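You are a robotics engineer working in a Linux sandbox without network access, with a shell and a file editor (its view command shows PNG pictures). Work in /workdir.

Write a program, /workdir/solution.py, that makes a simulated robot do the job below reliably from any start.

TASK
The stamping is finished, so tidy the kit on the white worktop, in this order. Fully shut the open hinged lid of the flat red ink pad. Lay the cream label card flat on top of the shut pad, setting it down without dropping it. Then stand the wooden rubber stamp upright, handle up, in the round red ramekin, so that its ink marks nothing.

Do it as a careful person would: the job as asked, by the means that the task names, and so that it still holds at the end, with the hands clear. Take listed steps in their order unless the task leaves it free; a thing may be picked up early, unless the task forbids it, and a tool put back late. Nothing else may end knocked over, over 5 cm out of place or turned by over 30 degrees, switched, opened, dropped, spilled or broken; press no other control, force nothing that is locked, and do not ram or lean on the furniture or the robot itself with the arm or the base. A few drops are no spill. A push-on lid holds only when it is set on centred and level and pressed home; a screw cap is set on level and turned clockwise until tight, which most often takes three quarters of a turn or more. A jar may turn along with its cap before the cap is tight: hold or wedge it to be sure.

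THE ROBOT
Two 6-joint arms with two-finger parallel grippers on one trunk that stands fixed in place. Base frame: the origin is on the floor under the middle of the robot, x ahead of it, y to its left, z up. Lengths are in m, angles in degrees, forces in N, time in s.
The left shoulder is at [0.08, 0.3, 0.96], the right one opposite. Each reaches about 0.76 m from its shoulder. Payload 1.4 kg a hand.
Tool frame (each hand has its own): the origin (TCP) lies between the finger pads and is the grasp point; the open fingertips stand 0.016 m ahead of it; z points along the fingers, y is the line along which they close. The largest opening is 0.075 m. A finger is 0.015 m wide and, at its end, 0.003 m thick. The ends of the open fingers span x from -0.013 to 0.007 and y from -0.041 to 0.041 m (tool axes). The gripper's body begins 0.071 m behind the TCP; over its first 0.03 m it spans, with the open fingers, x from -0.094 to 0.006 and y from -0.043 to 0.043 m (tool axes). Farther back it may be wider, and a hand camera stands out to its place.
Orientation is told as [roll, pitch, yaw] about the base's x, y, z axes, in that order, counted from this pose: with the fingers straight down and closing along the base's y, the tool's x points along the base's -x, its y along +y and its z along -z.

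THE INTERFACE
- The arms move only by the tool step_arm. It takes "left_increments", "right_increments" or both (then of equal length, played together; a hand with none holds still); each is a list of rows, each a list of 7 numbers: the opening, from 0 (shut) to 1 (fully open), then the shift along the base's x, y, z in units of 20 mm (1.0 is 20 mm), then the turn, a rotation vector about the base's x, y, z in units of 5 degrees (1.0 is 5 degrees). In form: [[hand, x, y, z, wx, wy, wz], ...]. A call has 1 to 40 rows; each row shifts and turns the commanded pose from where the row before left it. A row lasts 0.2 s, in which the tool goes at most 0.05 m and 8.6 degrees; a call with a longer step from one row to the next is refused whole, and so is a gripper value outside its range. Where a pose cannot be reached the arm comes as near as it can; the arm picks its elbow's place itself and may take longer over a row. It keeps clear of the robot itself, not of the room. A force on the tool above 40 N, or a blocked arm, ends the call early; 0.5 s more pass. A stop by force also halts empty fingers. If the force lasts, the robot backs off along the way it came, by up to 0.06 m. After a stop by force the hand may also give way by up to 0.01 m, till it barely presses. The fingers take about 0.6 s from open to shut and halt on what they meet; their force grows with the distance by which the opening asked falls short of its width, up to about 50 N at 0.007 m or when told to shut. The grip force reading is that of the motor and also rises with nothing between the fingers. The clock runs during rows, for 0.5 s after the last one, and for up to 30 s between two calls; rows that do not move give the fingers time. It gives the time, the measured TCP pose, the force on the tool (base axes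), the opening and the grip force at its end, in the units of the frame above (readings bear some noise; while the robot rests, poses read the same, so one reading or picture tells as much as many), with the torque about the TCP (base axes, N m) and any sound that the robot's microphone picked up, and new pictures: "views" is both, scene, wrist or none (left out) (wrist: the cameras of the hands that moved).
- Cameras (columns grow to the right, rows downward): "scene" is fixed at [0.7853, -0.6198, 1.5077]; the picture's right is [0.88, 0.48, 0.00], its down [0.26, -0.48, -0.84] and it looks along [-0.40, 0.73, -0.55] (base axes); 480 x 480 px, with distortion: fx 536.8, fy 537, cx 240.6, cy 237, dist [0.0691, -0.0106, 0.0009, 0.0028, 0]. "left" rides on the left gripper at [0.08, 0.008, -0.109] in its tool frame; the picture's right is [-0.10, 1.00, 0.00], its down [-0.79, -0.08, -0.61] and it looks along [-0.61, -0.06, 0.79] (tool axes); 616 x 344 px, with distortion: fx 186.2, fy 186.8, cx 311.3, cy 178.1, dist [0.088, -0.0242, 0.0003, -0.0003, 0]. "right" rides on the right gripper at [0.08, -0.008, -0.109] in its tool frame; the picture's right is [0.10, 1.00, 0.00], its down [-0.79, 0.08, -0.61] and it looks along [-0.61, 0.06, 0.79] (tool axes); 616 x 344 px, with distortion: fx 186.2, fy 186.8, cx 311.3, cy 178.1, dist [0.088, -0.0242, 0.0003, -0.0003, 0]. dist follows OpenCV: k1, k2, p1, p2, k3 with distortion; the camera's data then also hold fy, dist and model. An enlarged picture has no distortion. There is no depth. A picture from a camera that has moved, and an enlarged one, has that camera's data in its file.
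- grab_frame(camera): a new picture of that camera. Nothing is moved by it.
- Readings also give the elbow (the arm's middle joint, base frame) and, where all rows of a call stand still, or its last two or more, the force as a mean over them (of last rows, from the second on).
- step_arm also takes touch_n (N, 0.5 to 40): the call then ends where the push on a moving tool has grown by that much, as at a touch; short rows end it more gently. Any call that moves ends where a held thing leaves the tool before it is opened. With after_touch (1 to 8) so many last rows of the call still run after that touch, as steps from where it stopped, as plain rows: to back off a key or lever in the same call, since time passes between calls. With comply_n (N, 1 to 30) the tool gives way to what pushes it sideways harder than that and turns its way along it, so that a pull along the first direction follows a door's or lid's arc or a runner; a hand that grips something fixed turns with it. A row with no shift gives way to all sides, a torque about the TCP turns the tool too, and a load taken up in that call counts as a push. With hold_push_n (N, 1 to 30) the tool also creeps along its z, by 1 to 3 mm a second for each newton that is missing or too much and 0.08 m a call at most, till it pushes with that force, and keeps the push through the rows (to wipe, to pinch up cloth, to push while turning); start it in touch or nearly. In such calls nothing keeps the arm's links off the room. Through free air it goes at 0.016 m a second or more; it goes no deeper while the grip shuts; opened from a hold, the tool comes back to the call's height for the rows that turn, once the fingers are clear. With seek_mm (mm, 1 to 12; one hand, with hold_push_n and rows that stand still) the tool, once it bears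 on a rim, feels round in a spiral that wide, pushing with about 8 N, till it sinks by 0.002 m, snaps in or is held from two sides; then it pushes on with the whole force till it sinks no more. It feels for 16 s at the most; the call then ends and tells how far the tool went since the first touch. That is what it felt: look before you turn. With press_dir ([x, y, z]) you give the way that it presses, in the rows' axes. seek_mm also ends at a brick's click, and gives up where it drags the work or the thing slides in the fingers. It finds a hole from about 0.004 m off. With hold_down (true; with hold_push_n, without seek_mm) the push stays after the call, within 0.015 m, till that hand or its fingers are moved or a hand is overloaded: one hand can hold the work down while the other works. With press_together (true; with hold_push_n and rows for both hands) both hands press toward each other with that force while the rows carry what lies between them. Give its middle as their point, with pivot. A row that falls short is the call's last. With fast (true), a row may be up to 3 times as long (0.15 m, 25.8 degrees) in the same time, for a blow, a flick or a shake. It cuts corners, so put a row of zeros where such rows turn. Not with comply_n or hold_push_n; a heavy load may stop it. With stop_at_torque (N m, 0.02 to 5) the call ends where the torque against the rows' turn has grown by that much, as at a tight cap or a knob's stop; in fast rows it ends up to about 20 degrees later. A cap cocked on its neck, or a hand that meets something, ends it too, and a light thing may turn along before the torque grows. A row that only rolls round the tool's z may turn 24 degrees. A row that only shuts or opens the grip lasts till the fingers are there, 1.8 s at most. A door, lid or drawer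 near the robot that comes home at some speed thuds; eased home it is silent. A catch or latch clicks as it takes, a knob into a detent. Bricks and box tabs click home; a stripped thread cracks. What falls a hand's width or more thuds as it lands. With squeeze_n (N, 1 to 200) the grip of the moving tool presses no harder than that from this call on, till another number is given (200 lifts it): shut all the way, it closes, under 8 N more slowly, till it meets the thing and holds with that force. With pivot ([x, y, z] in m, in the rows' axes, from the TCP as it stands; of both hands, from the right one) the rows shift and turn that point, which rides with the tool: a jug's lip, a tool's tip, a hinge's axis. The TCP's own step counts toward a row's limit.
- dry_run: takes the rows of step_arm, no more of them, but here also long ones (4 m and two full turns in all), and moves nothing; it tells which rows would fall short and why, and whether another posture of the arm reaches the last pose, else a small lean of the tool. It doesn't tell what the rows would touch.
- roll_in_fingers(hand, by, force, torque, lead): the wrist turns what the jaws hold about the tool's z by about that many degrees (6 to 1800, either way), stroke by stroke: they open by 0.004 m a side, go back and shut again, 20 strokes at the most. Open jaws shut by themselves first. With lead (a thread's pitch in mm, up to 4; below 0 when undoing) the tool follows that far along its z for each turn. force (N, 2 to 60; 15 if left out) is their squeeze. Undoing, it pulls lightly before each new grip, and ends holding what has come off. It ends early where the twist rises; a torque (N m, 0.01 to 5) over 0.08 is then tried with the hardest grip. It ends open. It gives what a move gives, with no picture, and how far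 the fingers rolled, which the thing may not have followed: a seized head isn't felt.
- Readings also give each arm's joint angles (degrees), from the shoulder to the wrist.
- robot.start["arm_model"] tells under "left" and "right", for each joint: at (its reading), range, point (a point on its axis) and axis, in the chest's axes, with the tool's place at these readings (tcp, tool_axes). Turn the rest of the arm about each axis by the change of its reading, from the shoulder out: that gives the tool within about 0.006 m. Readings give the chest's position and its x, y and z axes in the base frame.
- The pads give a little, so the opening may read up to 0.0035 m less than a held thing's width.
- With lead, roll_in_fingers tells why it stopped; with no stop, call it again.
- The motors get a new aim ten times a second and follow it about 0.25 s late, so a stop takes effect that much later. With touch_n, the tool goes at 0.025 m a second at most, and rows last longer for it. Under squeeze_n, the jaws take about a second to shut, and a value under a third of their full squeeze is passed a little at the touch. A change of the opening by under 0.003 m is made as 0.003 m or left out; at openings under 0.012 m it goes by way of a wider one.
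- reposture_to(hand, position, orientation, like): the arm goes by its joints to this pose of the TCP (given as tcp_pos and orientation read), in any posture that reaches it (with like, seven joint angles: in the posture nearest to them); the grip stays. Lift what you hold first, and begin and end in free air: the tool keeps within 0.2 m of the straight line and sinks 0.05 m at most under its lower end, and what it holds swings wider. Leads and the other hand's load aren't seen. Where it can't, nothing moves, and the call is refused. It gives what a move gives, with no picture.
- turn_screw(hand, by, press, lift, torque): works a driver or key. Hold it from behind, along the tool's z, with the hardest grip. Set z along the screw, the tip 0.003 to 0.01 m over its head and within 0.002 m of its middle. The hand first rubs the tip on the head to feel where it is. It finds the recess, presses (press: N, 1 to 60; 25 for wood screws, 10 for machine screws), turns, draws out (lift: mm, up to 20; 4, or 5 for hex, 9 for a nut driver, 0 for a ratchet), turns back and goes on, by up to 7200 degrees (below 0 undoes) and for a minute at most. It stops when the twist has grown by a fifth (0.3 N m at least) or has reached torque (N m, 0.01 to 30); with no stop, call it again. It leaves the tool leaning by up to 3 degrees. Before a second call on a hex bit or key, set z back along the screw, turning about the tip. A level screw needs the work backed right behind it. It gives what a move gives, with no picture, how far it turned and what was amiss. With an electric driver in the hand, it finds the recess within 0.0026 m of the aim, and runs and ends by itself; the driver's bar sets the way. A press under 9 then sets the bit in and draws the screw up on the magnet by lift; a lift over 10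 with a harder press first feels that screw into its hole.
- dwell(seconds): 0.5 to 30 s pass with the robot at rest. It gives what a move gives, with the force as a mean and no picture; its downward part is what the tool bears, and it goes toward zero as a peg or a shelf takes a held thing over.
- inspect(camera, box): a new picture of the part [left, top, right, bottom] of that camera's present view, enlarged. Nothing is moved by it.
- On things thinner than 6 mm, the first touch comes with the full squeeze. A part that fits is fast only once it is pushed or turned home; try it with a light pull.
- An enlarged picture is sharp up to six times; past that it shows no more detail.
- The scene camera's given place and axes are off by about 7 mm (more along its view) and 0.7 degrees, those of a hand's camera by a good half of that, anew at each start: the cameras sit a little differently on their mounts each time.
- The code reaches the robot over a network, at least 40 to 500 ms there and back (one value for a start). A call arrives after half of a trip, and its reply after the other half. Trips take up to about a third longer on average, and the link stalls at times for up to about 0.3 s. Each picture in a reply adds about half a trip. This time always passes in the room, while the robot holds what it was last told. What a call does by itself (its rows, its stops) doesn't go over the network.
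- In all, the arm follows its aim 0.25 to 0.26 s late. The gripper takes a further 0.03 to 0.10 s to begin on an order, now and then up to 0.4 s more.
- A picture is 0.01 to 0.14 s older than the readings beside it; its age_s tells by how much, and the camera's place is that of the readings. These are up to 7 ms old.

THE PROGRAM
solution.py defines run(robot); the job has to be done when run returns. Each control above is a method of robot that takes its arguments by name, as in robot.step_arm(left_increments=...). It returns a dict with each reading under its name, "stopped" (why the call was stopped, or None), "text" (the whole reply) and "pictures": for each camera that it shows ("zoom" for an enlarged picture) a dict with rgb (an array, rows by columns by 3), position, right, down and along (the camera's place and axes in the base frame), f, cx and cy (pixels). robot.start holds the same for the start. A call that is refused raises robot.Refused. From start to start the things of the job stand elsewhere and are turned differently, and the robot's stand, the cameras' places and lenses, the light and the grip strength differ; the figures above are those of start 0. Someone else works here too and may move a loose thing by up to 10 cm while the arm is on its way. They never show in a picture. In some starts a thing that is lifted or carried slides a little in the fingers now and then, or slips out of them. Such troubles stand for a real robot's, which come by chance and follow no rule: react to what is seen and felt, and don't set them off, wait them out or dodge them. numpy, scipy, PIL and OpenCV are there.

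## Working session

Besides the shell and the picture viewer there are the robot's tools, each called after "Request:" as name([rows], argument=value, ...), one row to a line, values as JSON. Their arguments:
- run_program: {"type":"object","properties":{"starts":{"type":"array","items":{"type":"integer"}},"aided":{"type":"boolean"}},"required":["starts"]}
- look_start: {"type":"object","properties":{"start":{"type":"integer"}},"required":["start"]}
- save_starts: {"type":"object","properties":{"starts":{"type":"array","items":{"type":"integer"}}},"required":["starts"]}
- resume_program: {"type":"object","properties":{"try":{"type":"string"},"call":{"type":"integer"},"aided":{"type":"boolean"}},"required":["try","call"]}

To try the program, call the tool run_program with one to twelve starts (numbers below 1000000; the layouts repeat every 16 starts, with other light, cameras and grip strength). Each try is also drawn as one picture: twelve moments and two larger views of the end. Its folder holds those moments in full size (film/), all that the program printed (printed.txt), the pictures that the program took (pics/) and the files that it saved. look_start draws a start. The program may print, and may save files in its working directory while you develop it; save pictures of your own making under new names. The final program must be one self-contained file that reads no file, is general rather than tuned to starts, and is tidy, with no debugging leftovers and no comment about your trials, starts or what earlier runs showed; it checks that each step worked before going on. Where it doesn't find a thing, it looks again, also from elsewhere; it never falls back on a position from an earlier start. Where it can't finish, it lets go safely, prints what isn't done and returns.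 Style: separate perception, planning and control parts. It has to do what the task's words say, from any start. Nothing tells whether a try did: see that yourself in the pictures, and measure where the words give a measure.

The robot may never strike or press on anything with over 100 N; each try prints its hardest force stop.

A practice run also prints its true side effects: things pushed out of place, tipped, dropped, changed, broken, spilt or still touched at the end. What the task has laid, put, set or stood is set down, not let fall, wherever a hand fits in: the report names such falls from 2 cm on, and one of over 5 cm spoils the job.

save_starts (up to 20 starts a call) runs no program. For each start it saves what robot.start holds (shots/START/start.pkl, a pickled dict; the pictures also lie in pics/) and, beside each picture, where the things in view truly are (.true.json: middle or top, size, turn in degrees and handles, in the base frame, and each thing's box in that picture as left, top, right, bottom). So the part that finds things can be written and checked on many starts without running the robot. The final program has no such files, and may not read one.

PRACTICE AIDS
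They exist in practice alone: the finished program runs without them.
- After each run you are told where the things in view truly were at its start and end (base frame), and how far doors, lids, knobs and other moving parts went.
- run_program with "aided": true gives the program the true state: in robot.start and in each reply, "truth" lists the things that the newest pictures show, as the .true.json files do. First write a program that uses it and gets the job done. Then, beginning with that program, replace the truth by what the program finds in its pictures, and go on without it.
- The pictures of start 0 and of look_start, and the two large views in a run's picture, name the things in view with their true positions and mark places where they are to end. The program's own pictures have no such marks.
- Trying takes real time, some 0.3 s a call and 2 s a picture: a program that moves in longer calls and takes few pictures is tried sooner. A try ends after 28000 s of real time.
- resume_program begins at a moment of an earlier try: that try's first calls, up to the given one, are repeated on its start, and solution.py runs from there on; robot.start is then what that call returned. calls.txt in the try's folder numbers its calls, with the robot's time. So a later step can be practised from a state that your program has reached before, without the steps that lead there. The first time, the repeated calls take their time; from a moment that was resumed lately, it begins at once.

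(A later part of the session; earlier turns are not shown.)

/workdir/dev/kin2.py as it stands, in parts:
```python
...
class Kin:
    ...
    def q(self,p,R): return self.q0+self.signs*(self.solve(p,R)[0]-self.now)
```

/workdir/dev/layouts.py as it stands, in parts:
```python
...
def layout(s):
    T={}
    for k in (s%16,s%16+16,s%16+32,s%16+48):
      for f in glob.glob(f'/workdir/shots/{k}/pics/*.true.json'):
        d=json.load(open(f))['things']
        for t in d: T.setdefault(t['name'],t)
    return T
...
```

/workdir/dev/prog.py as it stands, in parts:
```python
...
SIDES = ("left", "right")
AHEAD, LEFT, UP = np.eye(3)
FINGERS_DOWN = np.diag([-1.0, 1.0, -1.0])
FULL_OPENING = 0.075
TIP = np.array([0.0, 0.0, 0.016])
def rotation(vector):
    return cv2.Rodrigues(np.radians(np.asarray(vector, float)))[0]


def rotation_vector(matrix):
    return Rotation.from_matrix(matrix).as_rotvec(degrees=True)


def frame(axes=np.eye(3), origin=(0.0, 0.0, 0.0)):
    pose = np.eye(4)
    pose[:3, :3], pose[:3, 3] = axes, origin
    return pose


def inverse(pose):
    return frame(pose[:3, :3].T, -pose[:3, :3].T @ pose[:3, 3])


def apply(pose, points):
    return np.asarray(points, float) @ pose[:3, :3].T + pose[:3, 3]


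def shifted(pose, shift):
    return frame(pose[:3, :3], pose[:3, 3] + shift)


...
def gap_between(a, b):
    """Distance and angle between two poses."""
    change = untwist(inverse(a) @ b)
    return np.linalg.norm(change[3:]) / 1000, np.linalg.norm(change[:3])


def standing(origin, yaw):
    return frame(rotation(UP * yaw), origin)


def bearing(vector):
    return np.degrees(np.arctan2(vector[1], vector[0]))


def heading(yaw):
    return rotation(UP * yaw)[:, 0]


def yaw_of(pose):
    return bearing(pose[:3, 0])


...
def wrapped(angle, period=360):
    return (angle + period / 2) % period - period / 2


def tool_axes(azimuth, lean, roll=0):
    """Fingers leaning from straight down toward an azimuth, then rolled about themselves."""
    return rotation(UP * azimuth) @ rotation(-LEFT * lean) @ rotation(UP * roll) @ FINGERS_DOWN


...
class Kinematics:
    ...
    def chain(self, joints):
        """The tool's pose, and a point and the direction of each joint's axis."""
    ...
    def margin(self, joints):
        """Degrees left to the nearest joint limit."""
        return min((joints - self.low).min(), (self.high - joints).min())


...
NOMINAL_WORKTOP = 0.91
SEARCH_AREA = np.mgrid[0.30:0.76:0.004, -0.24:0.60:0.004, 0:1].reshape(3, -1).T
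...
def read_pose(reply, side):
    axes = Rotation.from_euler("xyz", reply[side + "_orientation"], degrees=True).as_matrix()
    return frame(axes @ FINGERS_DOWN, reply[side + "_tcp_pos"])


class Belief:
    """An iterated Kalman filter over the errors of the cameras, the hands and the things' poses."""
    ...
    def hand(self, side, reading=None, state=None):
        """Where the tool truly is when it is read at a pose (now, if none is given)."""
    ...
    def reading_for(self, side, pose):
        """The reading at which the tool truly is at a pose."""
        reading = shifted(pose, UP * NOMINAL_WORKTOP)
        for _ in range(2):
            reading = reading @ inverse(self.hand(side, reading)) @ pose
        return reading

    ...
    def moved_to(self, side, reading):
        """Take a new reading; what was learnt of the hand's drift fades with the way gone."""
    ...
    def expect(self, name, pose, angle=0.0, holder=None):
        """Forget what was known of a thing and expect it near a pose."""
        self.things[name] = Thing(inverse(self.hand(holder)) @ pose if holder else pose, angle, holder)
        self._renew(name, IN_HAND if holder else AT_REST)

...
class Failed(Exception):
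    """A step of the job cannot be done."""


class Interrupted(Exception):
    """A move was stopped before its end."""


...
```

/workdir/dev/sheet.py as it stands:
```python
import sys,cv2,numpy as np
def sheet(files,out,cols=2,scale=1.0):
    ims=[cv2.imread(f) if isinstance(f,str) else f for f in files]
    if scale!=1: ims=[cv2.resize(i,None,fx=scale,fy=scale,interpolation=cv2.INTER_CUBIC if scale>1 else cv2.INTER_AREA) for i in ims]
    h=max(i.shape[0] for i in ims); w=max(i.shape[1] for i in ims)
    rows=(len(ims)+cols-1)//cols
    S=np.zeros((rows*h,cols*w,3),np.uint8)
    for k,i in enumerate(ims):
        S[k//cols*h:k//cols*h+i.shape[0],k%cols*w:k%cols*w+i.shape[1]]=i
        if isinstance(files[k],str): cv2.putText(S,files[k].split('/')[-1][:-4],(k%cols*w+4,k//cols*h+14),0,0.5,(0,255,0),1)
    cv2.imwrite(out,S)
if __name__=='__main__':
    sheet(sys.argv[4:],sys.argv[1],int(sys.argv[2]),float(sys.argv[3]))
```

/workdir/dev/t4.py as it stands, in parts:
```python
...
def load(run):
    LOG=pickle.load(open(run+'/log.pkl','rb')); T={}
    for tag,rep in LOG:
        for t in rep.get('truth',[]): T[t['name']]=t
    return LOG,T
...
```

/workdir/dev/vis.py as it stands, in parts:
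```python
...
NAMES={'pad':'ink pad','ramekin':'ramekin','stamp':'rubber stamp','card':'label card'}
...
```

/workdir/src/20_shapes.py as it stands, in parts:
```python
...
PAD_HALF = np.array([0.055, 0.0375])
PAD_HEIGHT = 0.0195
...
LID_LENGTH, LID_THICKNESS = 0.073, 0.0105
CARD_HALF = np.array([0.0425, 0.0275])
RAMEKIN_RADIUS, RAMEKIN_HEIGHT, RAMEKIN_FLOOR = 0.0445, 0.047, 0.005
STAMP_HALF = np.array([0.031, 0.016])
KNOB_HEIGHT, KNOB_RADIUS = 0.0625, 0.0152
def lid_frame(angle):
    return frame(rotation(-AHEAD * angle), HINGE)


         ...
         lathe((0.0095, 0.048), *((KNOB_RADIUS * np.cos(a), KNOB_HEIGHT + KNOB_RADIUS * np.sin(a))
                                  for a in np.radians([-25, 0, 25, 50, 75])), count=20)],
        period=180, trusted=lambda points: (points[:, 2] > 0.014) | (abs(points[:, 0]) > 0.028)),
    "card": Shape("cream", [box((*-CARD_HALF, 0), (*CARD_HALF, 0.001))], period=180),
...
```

```bash
cd /workdir/src
cat > 30_planning.py <<'E'
# ======================================================================================
# Planning: room and reach
# ======================================================================================

class Failed(Exception):
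    """A step of the job cannot be done."""


@dataclass
class Solid:
    """An obstacle: a box, with its upright edges rounded outward by a radius."""
    pose: np.ndarray
    low: tuple
    high: tuple
    radius: float = 0.0

    def distance(self, points):
        local = apply(inverse(self.pose), points)
        beyond = np.maximum(np.subtract(self.low, local), local - self.high)
        flat = (np.linalg.norm(np.maximum(beyond[:, :2], 0), axis=1)
                + np.minimum(beyond[:, :2].max(1), 0) - self.radius)
        sides = np.c_[flat, beyond[:, 2]]
        return np.linalg.norm(np.maximum(sides, 0), axis=1) + np.minimum(sides.max(1), 0)


# Along a finger: z, its least x and its thickness.
FINGER_SECTIONS = [(0.016, -0.005, 0.003), (0.003, -0.013, 0.003), (-0.007, -0.018, 0.005),
                   (-0.023, -0.030, 0.010), (-0.037, -0.045, 0.016), (-0.05, -0.06, 0.022), (-0.07, -0.085, 0.027)]
# The gripper's body, its motor and the camera on its bracket: x, y, z and radius.
HAND_BALLS = np.array(
    [(x, y, z, 0.008) for x in (-0.086, -0.058, -0.03, -0.002) for y in (-0.035, 0, 0.035) for z in (-0.079, -0.095)]
    + [(-0.044, 0, z, 0.036) for z in (-0.125, -0.15)]
    + [(0.02, 0, -0.14, 0.015), (0.055, 0, -0.14, 0.015), (0.088, 0, -0.119, 0.024)])


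def hand_balls(opening, tips):
    fingers = [(x, sense * (opening / 2 + y), z, 0) for z, least, thickness in FINGER_SECTIONS if tips or z < 0
               for x in (least, least / 2, 0.006) for y in (0, thickness) for sense in (-1, 1)]
    return np.vstack([fingers, HAND_BALLS])


def card_corners():
    return np.array([(x, y, 0) for x in np.linspace(-1, 1, 5) for y in np.linspace(-1, 1, 3)]) * [*CARD_HALF, 0]


def between(a, b, share):
    """The pose that lies this share of the straight way from a to b."""
    turn = rotation_vector(b[:3, :3] @ a[:3, :3].T)
    return frame(rotation(turn * share) @ a[:3, :3], a[:3, 3] + share * (b[:3, 3] - a[:3, 3]))


def tip_at(point, axes):
    """The tool's pose with the fingertips at a point."""
    return frame(axes, point - axes @ TIP)


class Space:
    """What an arm can reach and how much room it has there."""

    def __init__(self, belief, side, ignored=()):
        self.belief, self.side, self.arm = belief, side, belief.arms[side]
        self.solids = [solid for name in ("edge", "pad", "lid", "ramekin", "stamp", "other hand")
                       if name not in ignored for solid in self.solids_of(name)]

    def solids_of(self, name):
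        belief = self.belief
        if name == "other hand":
            other = belief.hand(SIDES[self.side == "left"])
            return [Solid(other, (-0.05, 0, -0.22), (0.06, 0, 0.02), 0.05)]
        if name == "edge":
            edge = belief.pose("edge") if "edge" in belief.things else standing((0.32, 0, 0), 0)
            return [Solid(edge, (0, -2, -1), (2, 2, 0)), Solid(edge, (0.33, -2, 0), (2, 2, 0.035))]
        thing = "pad" if name == "lid" else name
        if thing not in belief.things or belief.things[thing].holder:
            return []
        pose = belief.pose(thing)
        if name == "pad":
            return [Solid(pose, (*-PAD_HALF, 0), (*PAD_HALF, 0.014))]
        if name == "lid":
            return [Solid(pose @ lid_frame(belief.angle("pad")),
                          (-PAD_HALF[0], -LID_LENGTH, 0), (PAD_HALF[0], 0, LID_THICKNESS))]
        if name == "ramekin":
            return [Solid(pose, (0, 0, 0), (0, 0, RAMEKIN_HEIGHT), RAMEKIN_RADIUS)]
        return [Solid(pose, (*-STAMP_HALF, 0), (*STAMP_HALF, 0.02)),
                Solid(pose, (0, 0, 0), (0, 0, KNOB_HEIGHT + KNOB_RADIUS), KNOB_RADIUS)]

    def distance(self, points):
        return np.min([solid.distance(points) for solid in self.solids], axis=0)

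    def joints(self, pose):
        return self.arm.joints(self.belief.reading_for(self.side, pose))

    def room(self, pose, joints, opening, tips=True):
        """Clearance as a share of what is wanted: little at the fingertips, more farther up."""
        balls = hand_balls(opening, tips)
        _, _, elbow, knuckle, wrist, _ = self.arm.chain(joints)[1] - UP * NOMINAL_WORKTOP
        points = np.vstack([apply(pose, balls[:, :3]), wrist, np.linspace(knuckle, elbow, 4)])
        radii = np.r_[balls[:, 3], np.full(5, 0.042)]
        wanted = np.r_[np.clip(0.2 * (TIP[2] - balls[:, 2]), 0.008, 0.025), np.full(5, 0.03)]
        return ((self.distance(points) - radii) / wanted).min()

    def ease(self, poses, opening, tips=True):
        """Up to 2 for poses with plenty of reach and room; far below 0 where either is lacking."""
        reach, room = 1.0, 1.0
        for pose in poses:
            joints = self.joints(pose)
            reach = min(reach, (self.arm.margin(joints) - 3) / 20)
            if reach < 0:
                return -np.inf
            room = min(room, self.room(pose, joints, opening, tips))
            if room < 0.25:
                return -np.inf
        return reach + room

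    def way(self, goal, opening):
        """Joint waypoints that take the empty hand to a pose, lifting it as far as the way needs."""
        start, end = self.arm.joints(self.belief.readings[self.side]), self.joints(goal)

        def room(waypoints):
            steps = [a + (b - a) * share for a, b in zip([start, *waypoints], waypoints)
                     for share in np.linspace(0, 1, int(abs(b - a).max() / 4) + 2)[1:]]
            return min(self.room(self.belief.hand(self.side, self.arm.pose(q)), q, opening) for q in steps)

        wanted, best = min(1.5, 0.9 * room([start]), 0.9 * self.room(goal, end, opening)), (-np.inf, None)
        for lift in (0, 6, 12, 20, 30):
            raised = np.array([0, -lift, 0, 0, 0, 0])
            waypoints = [start + raised, end + raised, end] if lift else [end]
            best = max(best, (room(waypoints), waypoints), key=lambda way: way[0])
            if best[0] >= wanted:
                break
        return best[1]


# ======================================================================================
# Planning: the moves of the job
# ======================================================================================

HOVER = 0.05
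PINCH_LEAN, PINCH_OPENING, RELEASE_OPENING = 70, 0.062, 0.06
CARD_INSIDE = 0.010
STAMP_LIFT = RAMEKIN_HEIGHT + 0.02

# Poses from which a hand looks over the worktop: side, place, azimuth, lean, roll.
WATCH_POSES = {"left": frame(tool_axes(-25, 42), (0.30, 0.38, 0.27)),
               "right": frame(tool_axes(45, 45), (0.27, -0.33, 0.27))}
LOOKOUTS = [(side, frame(tool_axes(*posture), place)) for side, place, posture in [
    ("left", (0.34, 0.27, 0.21), (-10, 33, 0)),
    ("left", (0.46, 0.14, 0.19), (-25, 45, -85)),
    ("left", (0.47, 0.26, 0.19), (-5, 45, 70)),
    ("right", (0.33, -0.04, 0.19), (45, 38, 0)),
    ("right", (0.43, 0.02, 0.18), (42, 52, 70)),
    ("left", (0.52, 0.20, 0.17), (-15, 50, 0)),
]]


@dataclass
class Posture:
    side: str
    axes: np.ndarray


def postures(belief, place, leans, rolls=(0,), swings=(0, -25, 25, -50, 50)):
    """Ways to point either hand at a place, each with how far it departs from the plainest."""
    for side, lean, roll, swing in product(SIDES, leans, rolls, swings):
        azimuth = bearing(place - belief.arms[side].foot) + swing
        yield Posture(side, tool_axes(azimuth, lean, roll)), abs(swing) / 150 + abs(roll) / 300 + abs(lean - leans[0]) / 60


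def best_of(rated, what):
    score, choice = max(rated, key=lambda pair: pair[0], default=(-np.inf, None))
    if score == -np.inf:
        raise Failed(f"no hand has the reach and the room to {what}")
    return choice


def spaces(belief, ignored=()):
    return {side: Space(belief, side, ignored) for side in SIDES}


# ---- the lid

def lid_sweep(belief, axes):
    """Poses that bring the fingertips down behind the open lid and then along its arc."""
    pad, angle = belief.pose("pad"), belief.angle("pad")

    def behind(turn, gap):
        return tip_at(apply(pad @ lid_frame(turn), (0, 0.014 - LID_LENGTH, LID_THICKNESS + gap)), axes)

    first = behind(angle, 0.03)
    return [shifted(first, UP * 0.04), first] + [behind(turn, 0.002) for turn in np.linspace(angle, min(25, angle), 6)]


def plan_lid_sweep(belief):
    whole, lidless = spaces(belief), spaces(belief, ("lid",))

    def rate(posture):
        poses = lid_sweep(belief, posture.axes)
        return min(whole[posture.side].ease(poses[:2], 0), lidless[posture.side].ease(poses[3::2], 0))

    return best_of(((rate(posture) - cost, posture)
                    for posture, cost in postures(belief, belief.place("pad"), (45, 35, 55, 65), (0, -60, 60))),
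                   "push the lid")


def lid_catch(belief):
    """Where to press the lid home: near its free edge, above the tray."""
    return apply(belief.pose("pad") @ lid_frame(belief.angle("pad")), (0, 0.018 - LID_LENGTH, LID_THICKNESS))


def plan_touch(belief, points, what):
    """A posture in which the shut fingertips can come down on the first point and slide through the others."""
    space = spaces(belief)

    def rate(posture):
        poses = [tip_at(point, posture.axes) for point in points]
        poses += [shifted(pose, UP * HOVER) for pose in (poses[0], poses[-1])]
        return space[posture.side].ease(poses, 0, tips=False)

    return best_of(((rate(posture) - cost, posture)
                    for posture, cost in postures(belief, np.mean(points, axis=0), (40, 30, 50, 60), (0, -60, 60))),
                   what)


# ---- the card

def card_inside_edge(belief):
    """How far the card's middle lies within the worktop's front edge, and how far it juts out."""
    card = inverse(belief.pose("edge")) @ belief.pose("card")
    return card[0, 3], -apply(card, card_corners())[:, 0].min()


def plan_card_route(belief):
    """Shifts, from where it lies, that slide the card to the front edge past the other things."""
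    card, edge = belief.pose("card"), belief.pose("edge")
    outward = (CARD_INSIDE - card_inside_edge(belief)[0]) * edge[:3, 0]
    space, corners = Space(belief, "left", ("edge", "other hand")), apply(card, card_corners())
    cloth = SEARCH_AREA[belief.pink_votes >= 2][::3]

    def clearance(shift):
        to_cloth = np.linalg.norm(corners[:, None] + shift - cloth, axis=2).min(initial=1) - 0.018
        return min(space.distance(corners + shift).min(), to_cloth, 0.02)

    def rate(route):
        gaps = [clearance(a + (b - a) * share) for a, b in zip([0 * outward, *route], route)
                for share in np.linspace(0, 1, 9)[1:]]
        length = np.linalg.norm(np.diff([0 * outward, *route], axis=0), axis=1).sum()
        return min(gaps) + np.mean(gaps) - 0.1 * length

    routes = [[outward]]
    for aside in np.outer([0.015, 0.03, 0.05, 0.075, 0.1, 0.13], [-1, 1]).ravel():
        routes += [[outward + aside * edge[:3, 1]], [aside * edge[:3, 1], outward + aside * edge[:3, 1]]]
    return max(routes if np.linalg.norm(outward) > 0.015 else routes[:1], key=rate)


@dataclass
class Transfer:
    """How a hand takes a thing and how it is turned to put it down."""
    side: str
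    take: np.ndarray
    put: np.ndarray
    height: float = 0.0


def level(axes):
    """The level direction in which the fingers point."""
    return heading(bearing(axes[:, 2]))


def card_pinch(belief, axes):
    """The tool's pose to pinch the card's overhang, the card's pose in the shut fingers and how deep it lies in them.

    The fingers slope, so the rising lower one lifts the card's near end while its far end stays down.
    """
    card, edge, forward = belief.pose("card"), belief.pose("edge"), level(axes)
    inside, slope = card_inside_edge(belief)[0], np.radians(90 - PINCH_LEAN)
    near = (CARD_HALF / np.maximum(abs(forward @ card[:3, :2]), 1e-6)).min()
    far = (card_corners() @ card[:3, :3].T @ forward).max()
    skew = forward @ edge[:3, 0]
    depth = min(0.022, near - (inside + 0.003 + 0.006 * np.sqrt(1 - skew**2)) / skew)
    tip_height = (far + near - depth) * np.sin(slope)
    tip = card[:3, 3] + forward * (depth - near + tip_height * np.tan(slope)) + UP * tip_height
    lifted = rotation(np.cross(UP, forward) * (90 - PINCH_LEAN)) @ card[:3, :3]
    pose = tip_at(tip, axes)
    return pose, inverse(pose) @ frame(lifted, tip + axes[:, 2] * (near - depth)), depth


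def card_lay(belief, axes, grip):
    """The tool's pose with the held card's far end on the lid and the fingertips just clear of the pad.

    Also returns how far within the lid's outline the card's middle comes to lie.
    """
    pad, forward, held = belief.pose("pad"), level(axes), frame(axes) @ grip
    lid = Solid(pad, (*-PAD_HALF, -1), (*PAD_HALF, 1))
    tips = np.array([TIP + (x, 0, 0) for x in (-0.008, 0, 0.008)]) @ axes.T
    centred = pad[:3, 3] - held[:3, 3] * (1, 1, 0)
    centred[2] = PAD_HEIGHT - apply(held, card_corners())[:, 2].min()
    places = centred - np.outer(np.arange(0, 0.09, 0.001), forward)
    place = next(place for place in places if lid.distance(place + tips).min() > 0.002)
    return frame(axes, place), -lid.distance([place + held[:3, 3]])[0]


def plan_card_transfer(belief):
    space, rated = spaces(belief), []
    for side, roll, azimuth in product(SIDES, (-90, 90), (0, -15, 15, -30, 30)):
        take = tool_axes(azimuth, PINCH_LEAN, roll)
        pinch, grip, depth = card_pinch(belief, take)
        taking = space[side].ease([pinch, shifted(pinch, -level(take) * 0.03)], PINCH_OPENING, tips=False)
        for turn in range(-80, 81, 10) if depth > 0.009 and taking > 0 else ():
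            put = tool_axes(turn, PINCH_LEAN, roll)
            lay, support = card_lay(belief, put, grip)
            askew = abs(wrapped(yaw_of(lay @ grip) - yaw_of(belief.pose("pad")), 180))
            putting = space[side].ease([lay, shifted(lay, -level(put) * 0.03)], RELEASE_OPENING, tips=False)
            if support > 0.006 and putting > 0:
                merit = min(depth / 0.018, 1) + min(support / 0.018, 1) - askew / 60 - abs(azimuth) / 100
                rated.append((min(taking, putting) + merit, Transfer(side, take, put), pinch, lay, grip))
    for _, transfer, pinch, lay, grip in sorted(rated, key=lambda option: -option[0]):
        for transfer.height in (0.065, 0.09, 0.125):
            ends = [shifted(pose, UP * (transfer.height - pose[2, 3])) for pose in (pinch, lay)]
            way = [between(*ends, share) for share in np.linspace(0, 1, 9)]
            card = np.vstack([apply(pose @ grip, card_corners()) for pose in way])
            if space[transfer.side].ease(way, 0) > 0.6 and space[transfer.side].distance(card).min() > 0.012:
                return transfer
    raise Failed("no hand has the reach and the room to carry the card to the pad")


# ---- the stamp

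def stamp_grasp(belief, axes):
    return frame(axes, apply(belief.pose("stamp"), UP * KNOB_HEIGHT))


def stamp_set(belief, axes, grip):
    """The tool's pose, turned as little as need be from the axes, with the held stamp standing in the ramekin."""
    stamp = frame(axes) @ grip
    return standing(belief.place("ramekin") + UP * RAMEKIN_FLOOR, yaw_of(stamp)) @ inverse(grip)


def plan_stamp_transfer(belief):
    space, rated = spaces(belief, ("stamp",)), []
    for posture, cost in postures(belief, belief.place("stamp"), (45, 35, 55, 62)):
        side, grasp = posture.side, stamp_grasp(belief, posture.axes)
        lifted = shifted(grasp, UP * STAMP_LIFT)
        taking = space[side].ease([grasp, shifted(grasp, -grasp[:3, 2] * 0.06), lifted], FULL_OPENING)
        for swing in (0, -25, 25) if taking > 0 else ():
            turn = bearing(belief.place("ramekin") - belief.arms[side].foot) + swing - bearing(grasp[:3, 2])
            put = rotation(UP * turn) @ posture.axes
            down = stamp_set(belief, put, inverse(grasp) @ belief.pose("stamp"))
            above = shifted(down, UP * STAMP_LIFT)
            putting = space[side].ease([down, above, between(lifted, above, 0.5)], 0.05, tips=False)
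            rated.append((min(taking, putting) - cost - abs(swing) / 150, Transfer(side, posture.axes, put)))
    return best_of(rated, "move the stamp into the ramekin")


E
cat > 40_control.py <<'E'
# ======================================================================================
# Control
# ======================================================================================

JOINT_STIFFNESS = np.array([80, 80, 80, 10, 10, 10])  # N m per radian
JOINT_FRICTION = np.array([0.15, 0.45, 0.45, 0.35, 0.2, 0.25])  # degrees that a moving joint trails


class Arm:
    """Moves one soft arm: it leads the joints by their friction and load and trims by the readings."""

    def __init__(self, robot, belief, side):
        self.robot, self.belief, self.side, self.model = robot, belief, side, belief.arms[side]
        self.opening, self.width, self.sounds = FULL_OPENING, FULL_OPENING, []
        self._start_from_reading()
        self.command = belief.readings[side]

    @property
    def pose(self):
        return self.belief.hand(self.side)

    @property
    def tip(self):
        return apply(self.pose, TIP)

    def _read_joints(self):
        return self.model.joints(self.belief.readings[self.side])

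    def _start_from_reading(self):
        self.target, self.lead, self.trim = self._read_joints(), np.zeros(6), np.zeros(6)

    def _joints_for(self, pose):
        return self.model.joints(self.belief.reading_for(self.side, pose))

    def _aim(self, joints, push=0.0):
        """The joint command that brings the arm to these angles with the tips pushing down so hard."""
        self.lead = np.clip(self.lead + 2 * (joints - self.target), -JOINT_FRICTION, JOINT_FRICTION)
        self.target = joints
        tool, points, ways = self.model.chain(joints)
        torques = (np.cross(apply(tool, TIP) - points, -UP * push) * ways).sum(1)
        aim = joints + self.lead + self.trim + np.degrees(torques / JOINT_STIFFNESS)
        return np.clip(aim, self.model.low - (0, 0, 6, 0, 0, 0) + 1, self.model.high - 1)

    def _play(self, aims, openings=None, **options):
        """Send joint commands as rows, split where a step would be too long."""
        rows = []
        for aim, opening in zip(aims, [self.opening] * len(aims) if openings is None else openings):
            goal = self.model.pose(aim)
            shift = goal[:3, 3] - self.command[:3, 3]
            turn = rotation_vector(goal[:3, :3] @ self.command[:3, :3].T)
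            count = int(max(np.linalg.norm(shift) / 0.04, np.linalg.norm(turn) / 8)) + 1
            rows += [np.r_[opening / FULL_OPENING, shift / count / 0.02, turn / count / 5].tolist()] * count
            self.command, self.opening = goal, opening
        for first in range(0, len(rows), 40):
            reply = self.robot.step_arm(**{self.side + "_increments": rows[first:first + 40]}, **options)
            for side in SIDES:
                self.belief.moved_to(side, read_pose(reply, side))
            self.width = reply[self.side + "_grip_width"]
            self.sounds.append(str(reply.get("heard", "")))
            if reply["stopped"] or any("out of reach" in key for key in reply):
                self.command = self.belief.readings[self.side]
                self._start_from_reading()
                raise Interrupted(reply["stopped"] or "the arm fell short")

    def _line(self, start, goal, step):
        distance, turn = gap_between(start, goal)
        count = int(max(distance / step, turn / min(7, 400 * step))) + 1
        return [self._joints_for(between(start, goal, k / count)) for k in range(1, count + 1)]

    def _target_pose(self):
        return self.belief.hand(self.side, self.model.pose(self.target))

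    def travel(self, goal, opening=None):
        """Take the empty hand to a pose through free air."""
        self.opening, self.trim = self.opening if opening is None else opening, np.zeros(6)
        aims = []
        for waypoint in Space(self.belief, self.side).way(goal, self.opening):
            distance, turn = gap_between(self.model.pose(self.target), self.model.pose(waypoint))
            count = int(max(distance / 0.03, turn / 7, abs(waypoint - self.target).max() / 6)) + 1
            aims += [self._aim(joints) for joints in np.linspace(self.target, waypoint, count + 1)[1:]]
        self._play(aims + aims[-1:])

    def glide(self, *poses, step=0.015):
        """Move through poses on straight lines, so far a row."""
        starts = [self._target_pose(), *poses]
        aims = [self._aim(joints) for ends in zip(starts, poses) for joints in self._line(*ends, step)]
        self._play(aims + aims[-1:])

    def settle(self, pose, step=0.015, tolerance=0.0012):
        """Move to a pose and trim the command till the readings agree with it."""
        self.glide(pose, step=step)
        for _ in range(6):
            distance, turn = gap_between(self.pose, pose)
            if distance < tolerance and turn < 0.7:
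                break
            error = self.target - self._read_joints()
            self.lead = np.clip(self.lead + error, -JOINT_FRICTION, JOINT_FRICTION)
            self.trim = np.clip(self.trim + 0.8 * error, -2, 2)
            self._play([self._aim(self.target)] * 2)

    def grip(self, opening, rows=1, **options):
        """Open or shut the fingers, over so many rows."""
        openings = np.linspace(min(self.opening, self.width), opening, rows + 1)[1:]
        self._play([self._aim(self.target)] * (rows + 2), [*openings, opening, opening], **options)

    def press(self, force):
        """Push down with the fingertips where they are aimed."""
        self._play([self._aim(self.target, force * share) for share in (0.8, 1, 1)])

    def slide(self, shift, force, tolerance=0.0015):
        """Draw the pressing fingertips along a level shift; returns how far they went."""
        start = self.tip
        wanted = shift
        for _ in range(6):
            pose = self._target_pose()
            aims = [self._aim(joints, force) for joints in self._line(pose, shifted(pose, wanted), 0.008)]
            self._play(aims + aims[-1:])
            wanted = (start + shift - self.tip) * (1, 1, 0)
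            if np.linalg.norm(wanted) < tolerance:
                break
            wanted *= min(0.8, 0.02 / np.linalg.norm(wanted))
        return (self.tip - start) * (1, 1, 0)

    def lift_off(self, height):
        """Take the load off without moving the fingertips, then raise them."""
        self._start_from_reading()
        self.glide(shifted(self.pose, UP * height), step=0.01)


E
python3 - <<'E'
s=open('30_planning.py').read()
s=s.replace('''    """A step of the job cannot be done."""
''','''    """A step of the job cannot be done."""


class Interrupted(Exception):
    """A move was stopped before its end."""
''')
open('30_planning.py','w').write(s)
s=open('20_shapes.py').read()
s=s.replace('''count=20)],
        period=180),''','''count=20)],
        period=180, trusted=lambda points: (points[:, 2] > 0.014) | (abs(points[:, 0]) > 0.028)),''')
open('20_shapes.py','w').write(s)
E
cd ..; cat src/*.py > dev/prog.py
cat > dev/p1.py <<'E'
from vis import *
def truth_belief(s):
    st=pickle.load(open(f'/workdir/shots/{s}/start.pkl','rb')); b=Belief(st); T=layout(s)
    for n,m in NAMES.items(): b.expect(n,standing((*T[m]['centre'][:2],0),T[m]['yaw']),92.2 if n=='pad' else 0)
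    b.expect('edge',standing((T['top drawer']['handles'][0][0],0,0),0))
    c=np.array(T['dish cloth']['corners']); b.pink_votes[(SEARCH_AREA[:,1]<c[:,1].max()-0.018)&(SEARCH_AREA[:,0]>c[:,0].min())&(SEARCH_AREA[:,0]<c[:,0].max())]=5
    for side in SIDES: b.readings[side]=b.reading_for(side,WATCH_POSES[side])
    return b
def desc(side,axes):
    e=Rotation.from_matrix(axes@FINGERS_DOWN).as_euler('ZYZ',degrees=True); return f"{side[0]} az{wrapped(e[0]+180):.0f} l{e[1]:.0f} r{wrapped(e[2]+180):.0f}"
if __name__=='__main__':
  b=truth_belief(0)
  for side,p in [*WATCH_POSES.items(),*LOOKOUTS]:
    sp=Space(b,side); q=sp.joints(p); print(side,q.round(0),round(sp.arm.margin(q)),'cam',(p@b.mounts[side])[:3,3].round(2),(p@b.mounts[side])[:3,2].round(2))
  for s in range(16):
    b=truth_belief(s); t=time.time(); o=f'{s:2d}'
    try:
        p=plan_lid_sweep(b); o+=' lid '+desc(p.side,p.axes)
        b.expect('pad',b.pose('pad'),0); p=plan_touch(b,[lid_catch(b)],'press'); o+=' | press '+desc(p.side,p.axes)
        r=plan_card_route(b); o+=f' | route {np.round(np.array(r)[:,:2]*1000).astype(int).tolist()}'
        c=b.place('card'); p=plan_touch(b,[c]+[c+x for x in r],'drag'); o+=' '+desc(p.side,p.axes)
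        b.expect('card',shifted(b.pose('card'),r[-1])); tr=plan_card_transfer(b)
        pin,grip,depth=card_pinch(b,tr.take); lay,sup=card_lay(b,tr.put,grip)
        o+=f' | {desc(tr.side,tr.take)} > {desc(tr.side,tr.put)} h{tr.height} d{depth*1000:.0f} s{sup*1000:.0f} ask{wrapped(yaw_of(lay@grip)-yaw_of(b.pose("pad")),180):.0f}'
        tr=plan_stamp_transfer(b); o+=f' | {desc(tr.side,tr.take)} > {desc(tr.side,tr.put)}'
    except Failed as e: o+=' FAIL '+str(e)
    print(o,f'{time.time()-t:.1f}s')
E
cd dev; python3 p1.py
```

```text
left [ 34.  -6.  51. 110. -35. -51.] -8 cam [0.18 0.44 0.3 ] [ 0.86 -0.47 -0.18]
right [-32.  -9.  53. 122.  43.  71.] -21 cam [ 0.18 -0.43  0.29] [ 0.66  0.74 -0.13]
left [ -5. -11.  71.  87.  -3.  -4.] 15 cam [0.22 0.3  0.26] [ 0.92 -0.22 -0.33]
left [-29.  -1.  80.  56.   3. -82.] 36 cam [0.42 0.25 0.27] [ 0.24 -0.79 -0.57]
left [ 2. -2. 79. 58. -5. 65.] 44 cam [0.36 0.2  0.24] [ 0.79  0.48 -0.37]
right [44.  1. 67. 74.  1.  1.] 28 cam [ 0.24 -0.14  0.23] [ 0.64  0.72 -0.25]
right [47.  9. 75. 45. -4. 67.] 51 cam [ 0.41 -0.1   0.23] [ 0.14  0.92 -0.37]
left [-12.  10.  68.  51.  -3.  -2.] 51 cam [0.39 0.24 0.18] [ 0.95 -0.32 -0.04]
 0 lid l az-19 l55 r0 | press l az-18 l50 r-60 | route [[-34, 0]] l az-34 l40 r0 | l az-15 l70 r-90 > l az10 l70 r-90 h0.065 d22 s12 ask-7 | l az-7 l55 r0 > l az-1 l55 r0 1.9s
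 1 lid l az-24 l45 r0 | press l az-23 l50 r-60 | route [[-107, 0]] l az-27 l40 r0 | l az0 l70 r-90 > l az-30 l70 r-90 h0.065 d22 s9 ask16 | l az-4 l45 r0 > l az6 l45 r0 2.0s
 2 lid l az-23 l45 r0 | press l az-21 l40 r0 | route [[0, -30], [-117, -30]] l az-39 l40 r0 | r az0 l70 r90 > r az20 l70 r90 h0.065 d15 s10 ask-4 | l az10 l45 r0 > l az-1 l45 r0 2.6s
 3 lid l az-23 l45 r0 | press l az-22 l40 r0 | route [[-151, 0]] r az32 l40 r0 | r az0 l70 r90 > r az10 l70 r90 h0.065 d15 s9 ask-0 | l az8 l45 r0 > l az3 l45 r0 2.4s
 4 lid l az-26 l55 r0 | press l az-26 l50 r-60 | route [[-58, 0]] l az-42 l40 r0 | l az-30 l70 r-90 > l az20 l70 r-90 h0.065 d22 s15 ask-35 | l az13 l45 r0 > l az5 l45 r0 2.2s
 5 lid l az-15 l45 r0 | press l az-13 l40 r0 | route [[-163, 0]] l az-31 l40 r0 | r az0 l70 r90 > r az60 l70 r90 h0.065 d22 s18 ask-14 | l az0 l55 r0 > l az17 l55 r0 2.2s
 6 FAIL no hand has the reach and the room to push the lid 0.2s
 7 lid l az-29 l55 r0 | press l az-31 l40 r0 | route [[-40, 0]] l az-33 l40 r0 | r az30 l70 r90 > r az-20 l70 r90 h0.065 d22 s19 ask34 | l az4 l45 r0 > l az2 l45 r0 2.3s
 8 lid l az4 l45 r0 | press l az2 l40 r0 | route [[-121, 0]] l az-29 l40 r0 | l az0 l70 r-90 > l az60 l70 r-90 h0.065 d16 s7 ask-2 | l az32 l45 r0 > l az24 l45 r0 1.8s
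 9 lid l az4 l45 r0 | press l az7 l40 r0 | route [[-148, 0]] l az-39 l40 r0 | l az0 l70 r-90 > l az-10 l70 r-90 h0.065 d22 s18 ask36 | l az-18 l45 r0 > l az1 l45 r0 2.0s
10 lid l az-16 l45 r-60 | press l az-18 l40 r-60 | route [[-47, 0]] l az-34 l40 r0 | l az15 l70 r-90 > l az0 l70 r-90 h0.065 d22 s18 ask29 | l az-17 l45 r0 > l az12 l45 r0 2.0s
11 lid l az-27 l45 r0 | press l az-27 l40 r0 | route [[-161, 0]] r az32 l40 r0 | r az0 l70 r90 > r az60 l70 r90 h0.065 d22 s19 ask-42 | l az-4 l55 r0 > l az-3 l55 r0 2.2s
12 lid r az26 l55 r0 | press r az27 l40 r-60 | route [[-61, 0]] l az-41 l40 r0 | l az-30 l70 r-90 > l az10 l70 r-90 h0.065 d22 s16 ask-52 | l az7 l55 r0 > l az-9 l55 r0 2.0s
13 lid l az-15 l45 r0 | press l az-18 l40 r0 | route [[-185, -15]] l az-30 l30 r0 | r az0 l70 r90 > r az70 l70 r90 h0.065 d19 s7 ask14 | l az13 l45 r0 > l az3 l45 r0 1.9s
14 lid l az-23 l55 r0 | press l az-21 l40 r-60 | route [[-151, 0]] r az32 l40 r0 | l az0 l70 r-90 > l az-20 l70 r-90 h0.065 d22 s16 ask24 | l az1 l45 r0 > l az-8 l45 r0 1.9s
15 lid l az-19 l45 r0 | press l az-19 l40 r0 | route [[-71, 0]] l az-44 l40 r0 | l az0 l70 r-90 > l az-30 l70 r-90 h0.065 d15 s8 ask-0 | l az6 l55 r0 > l az-1 l55 r0 2.4s
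```

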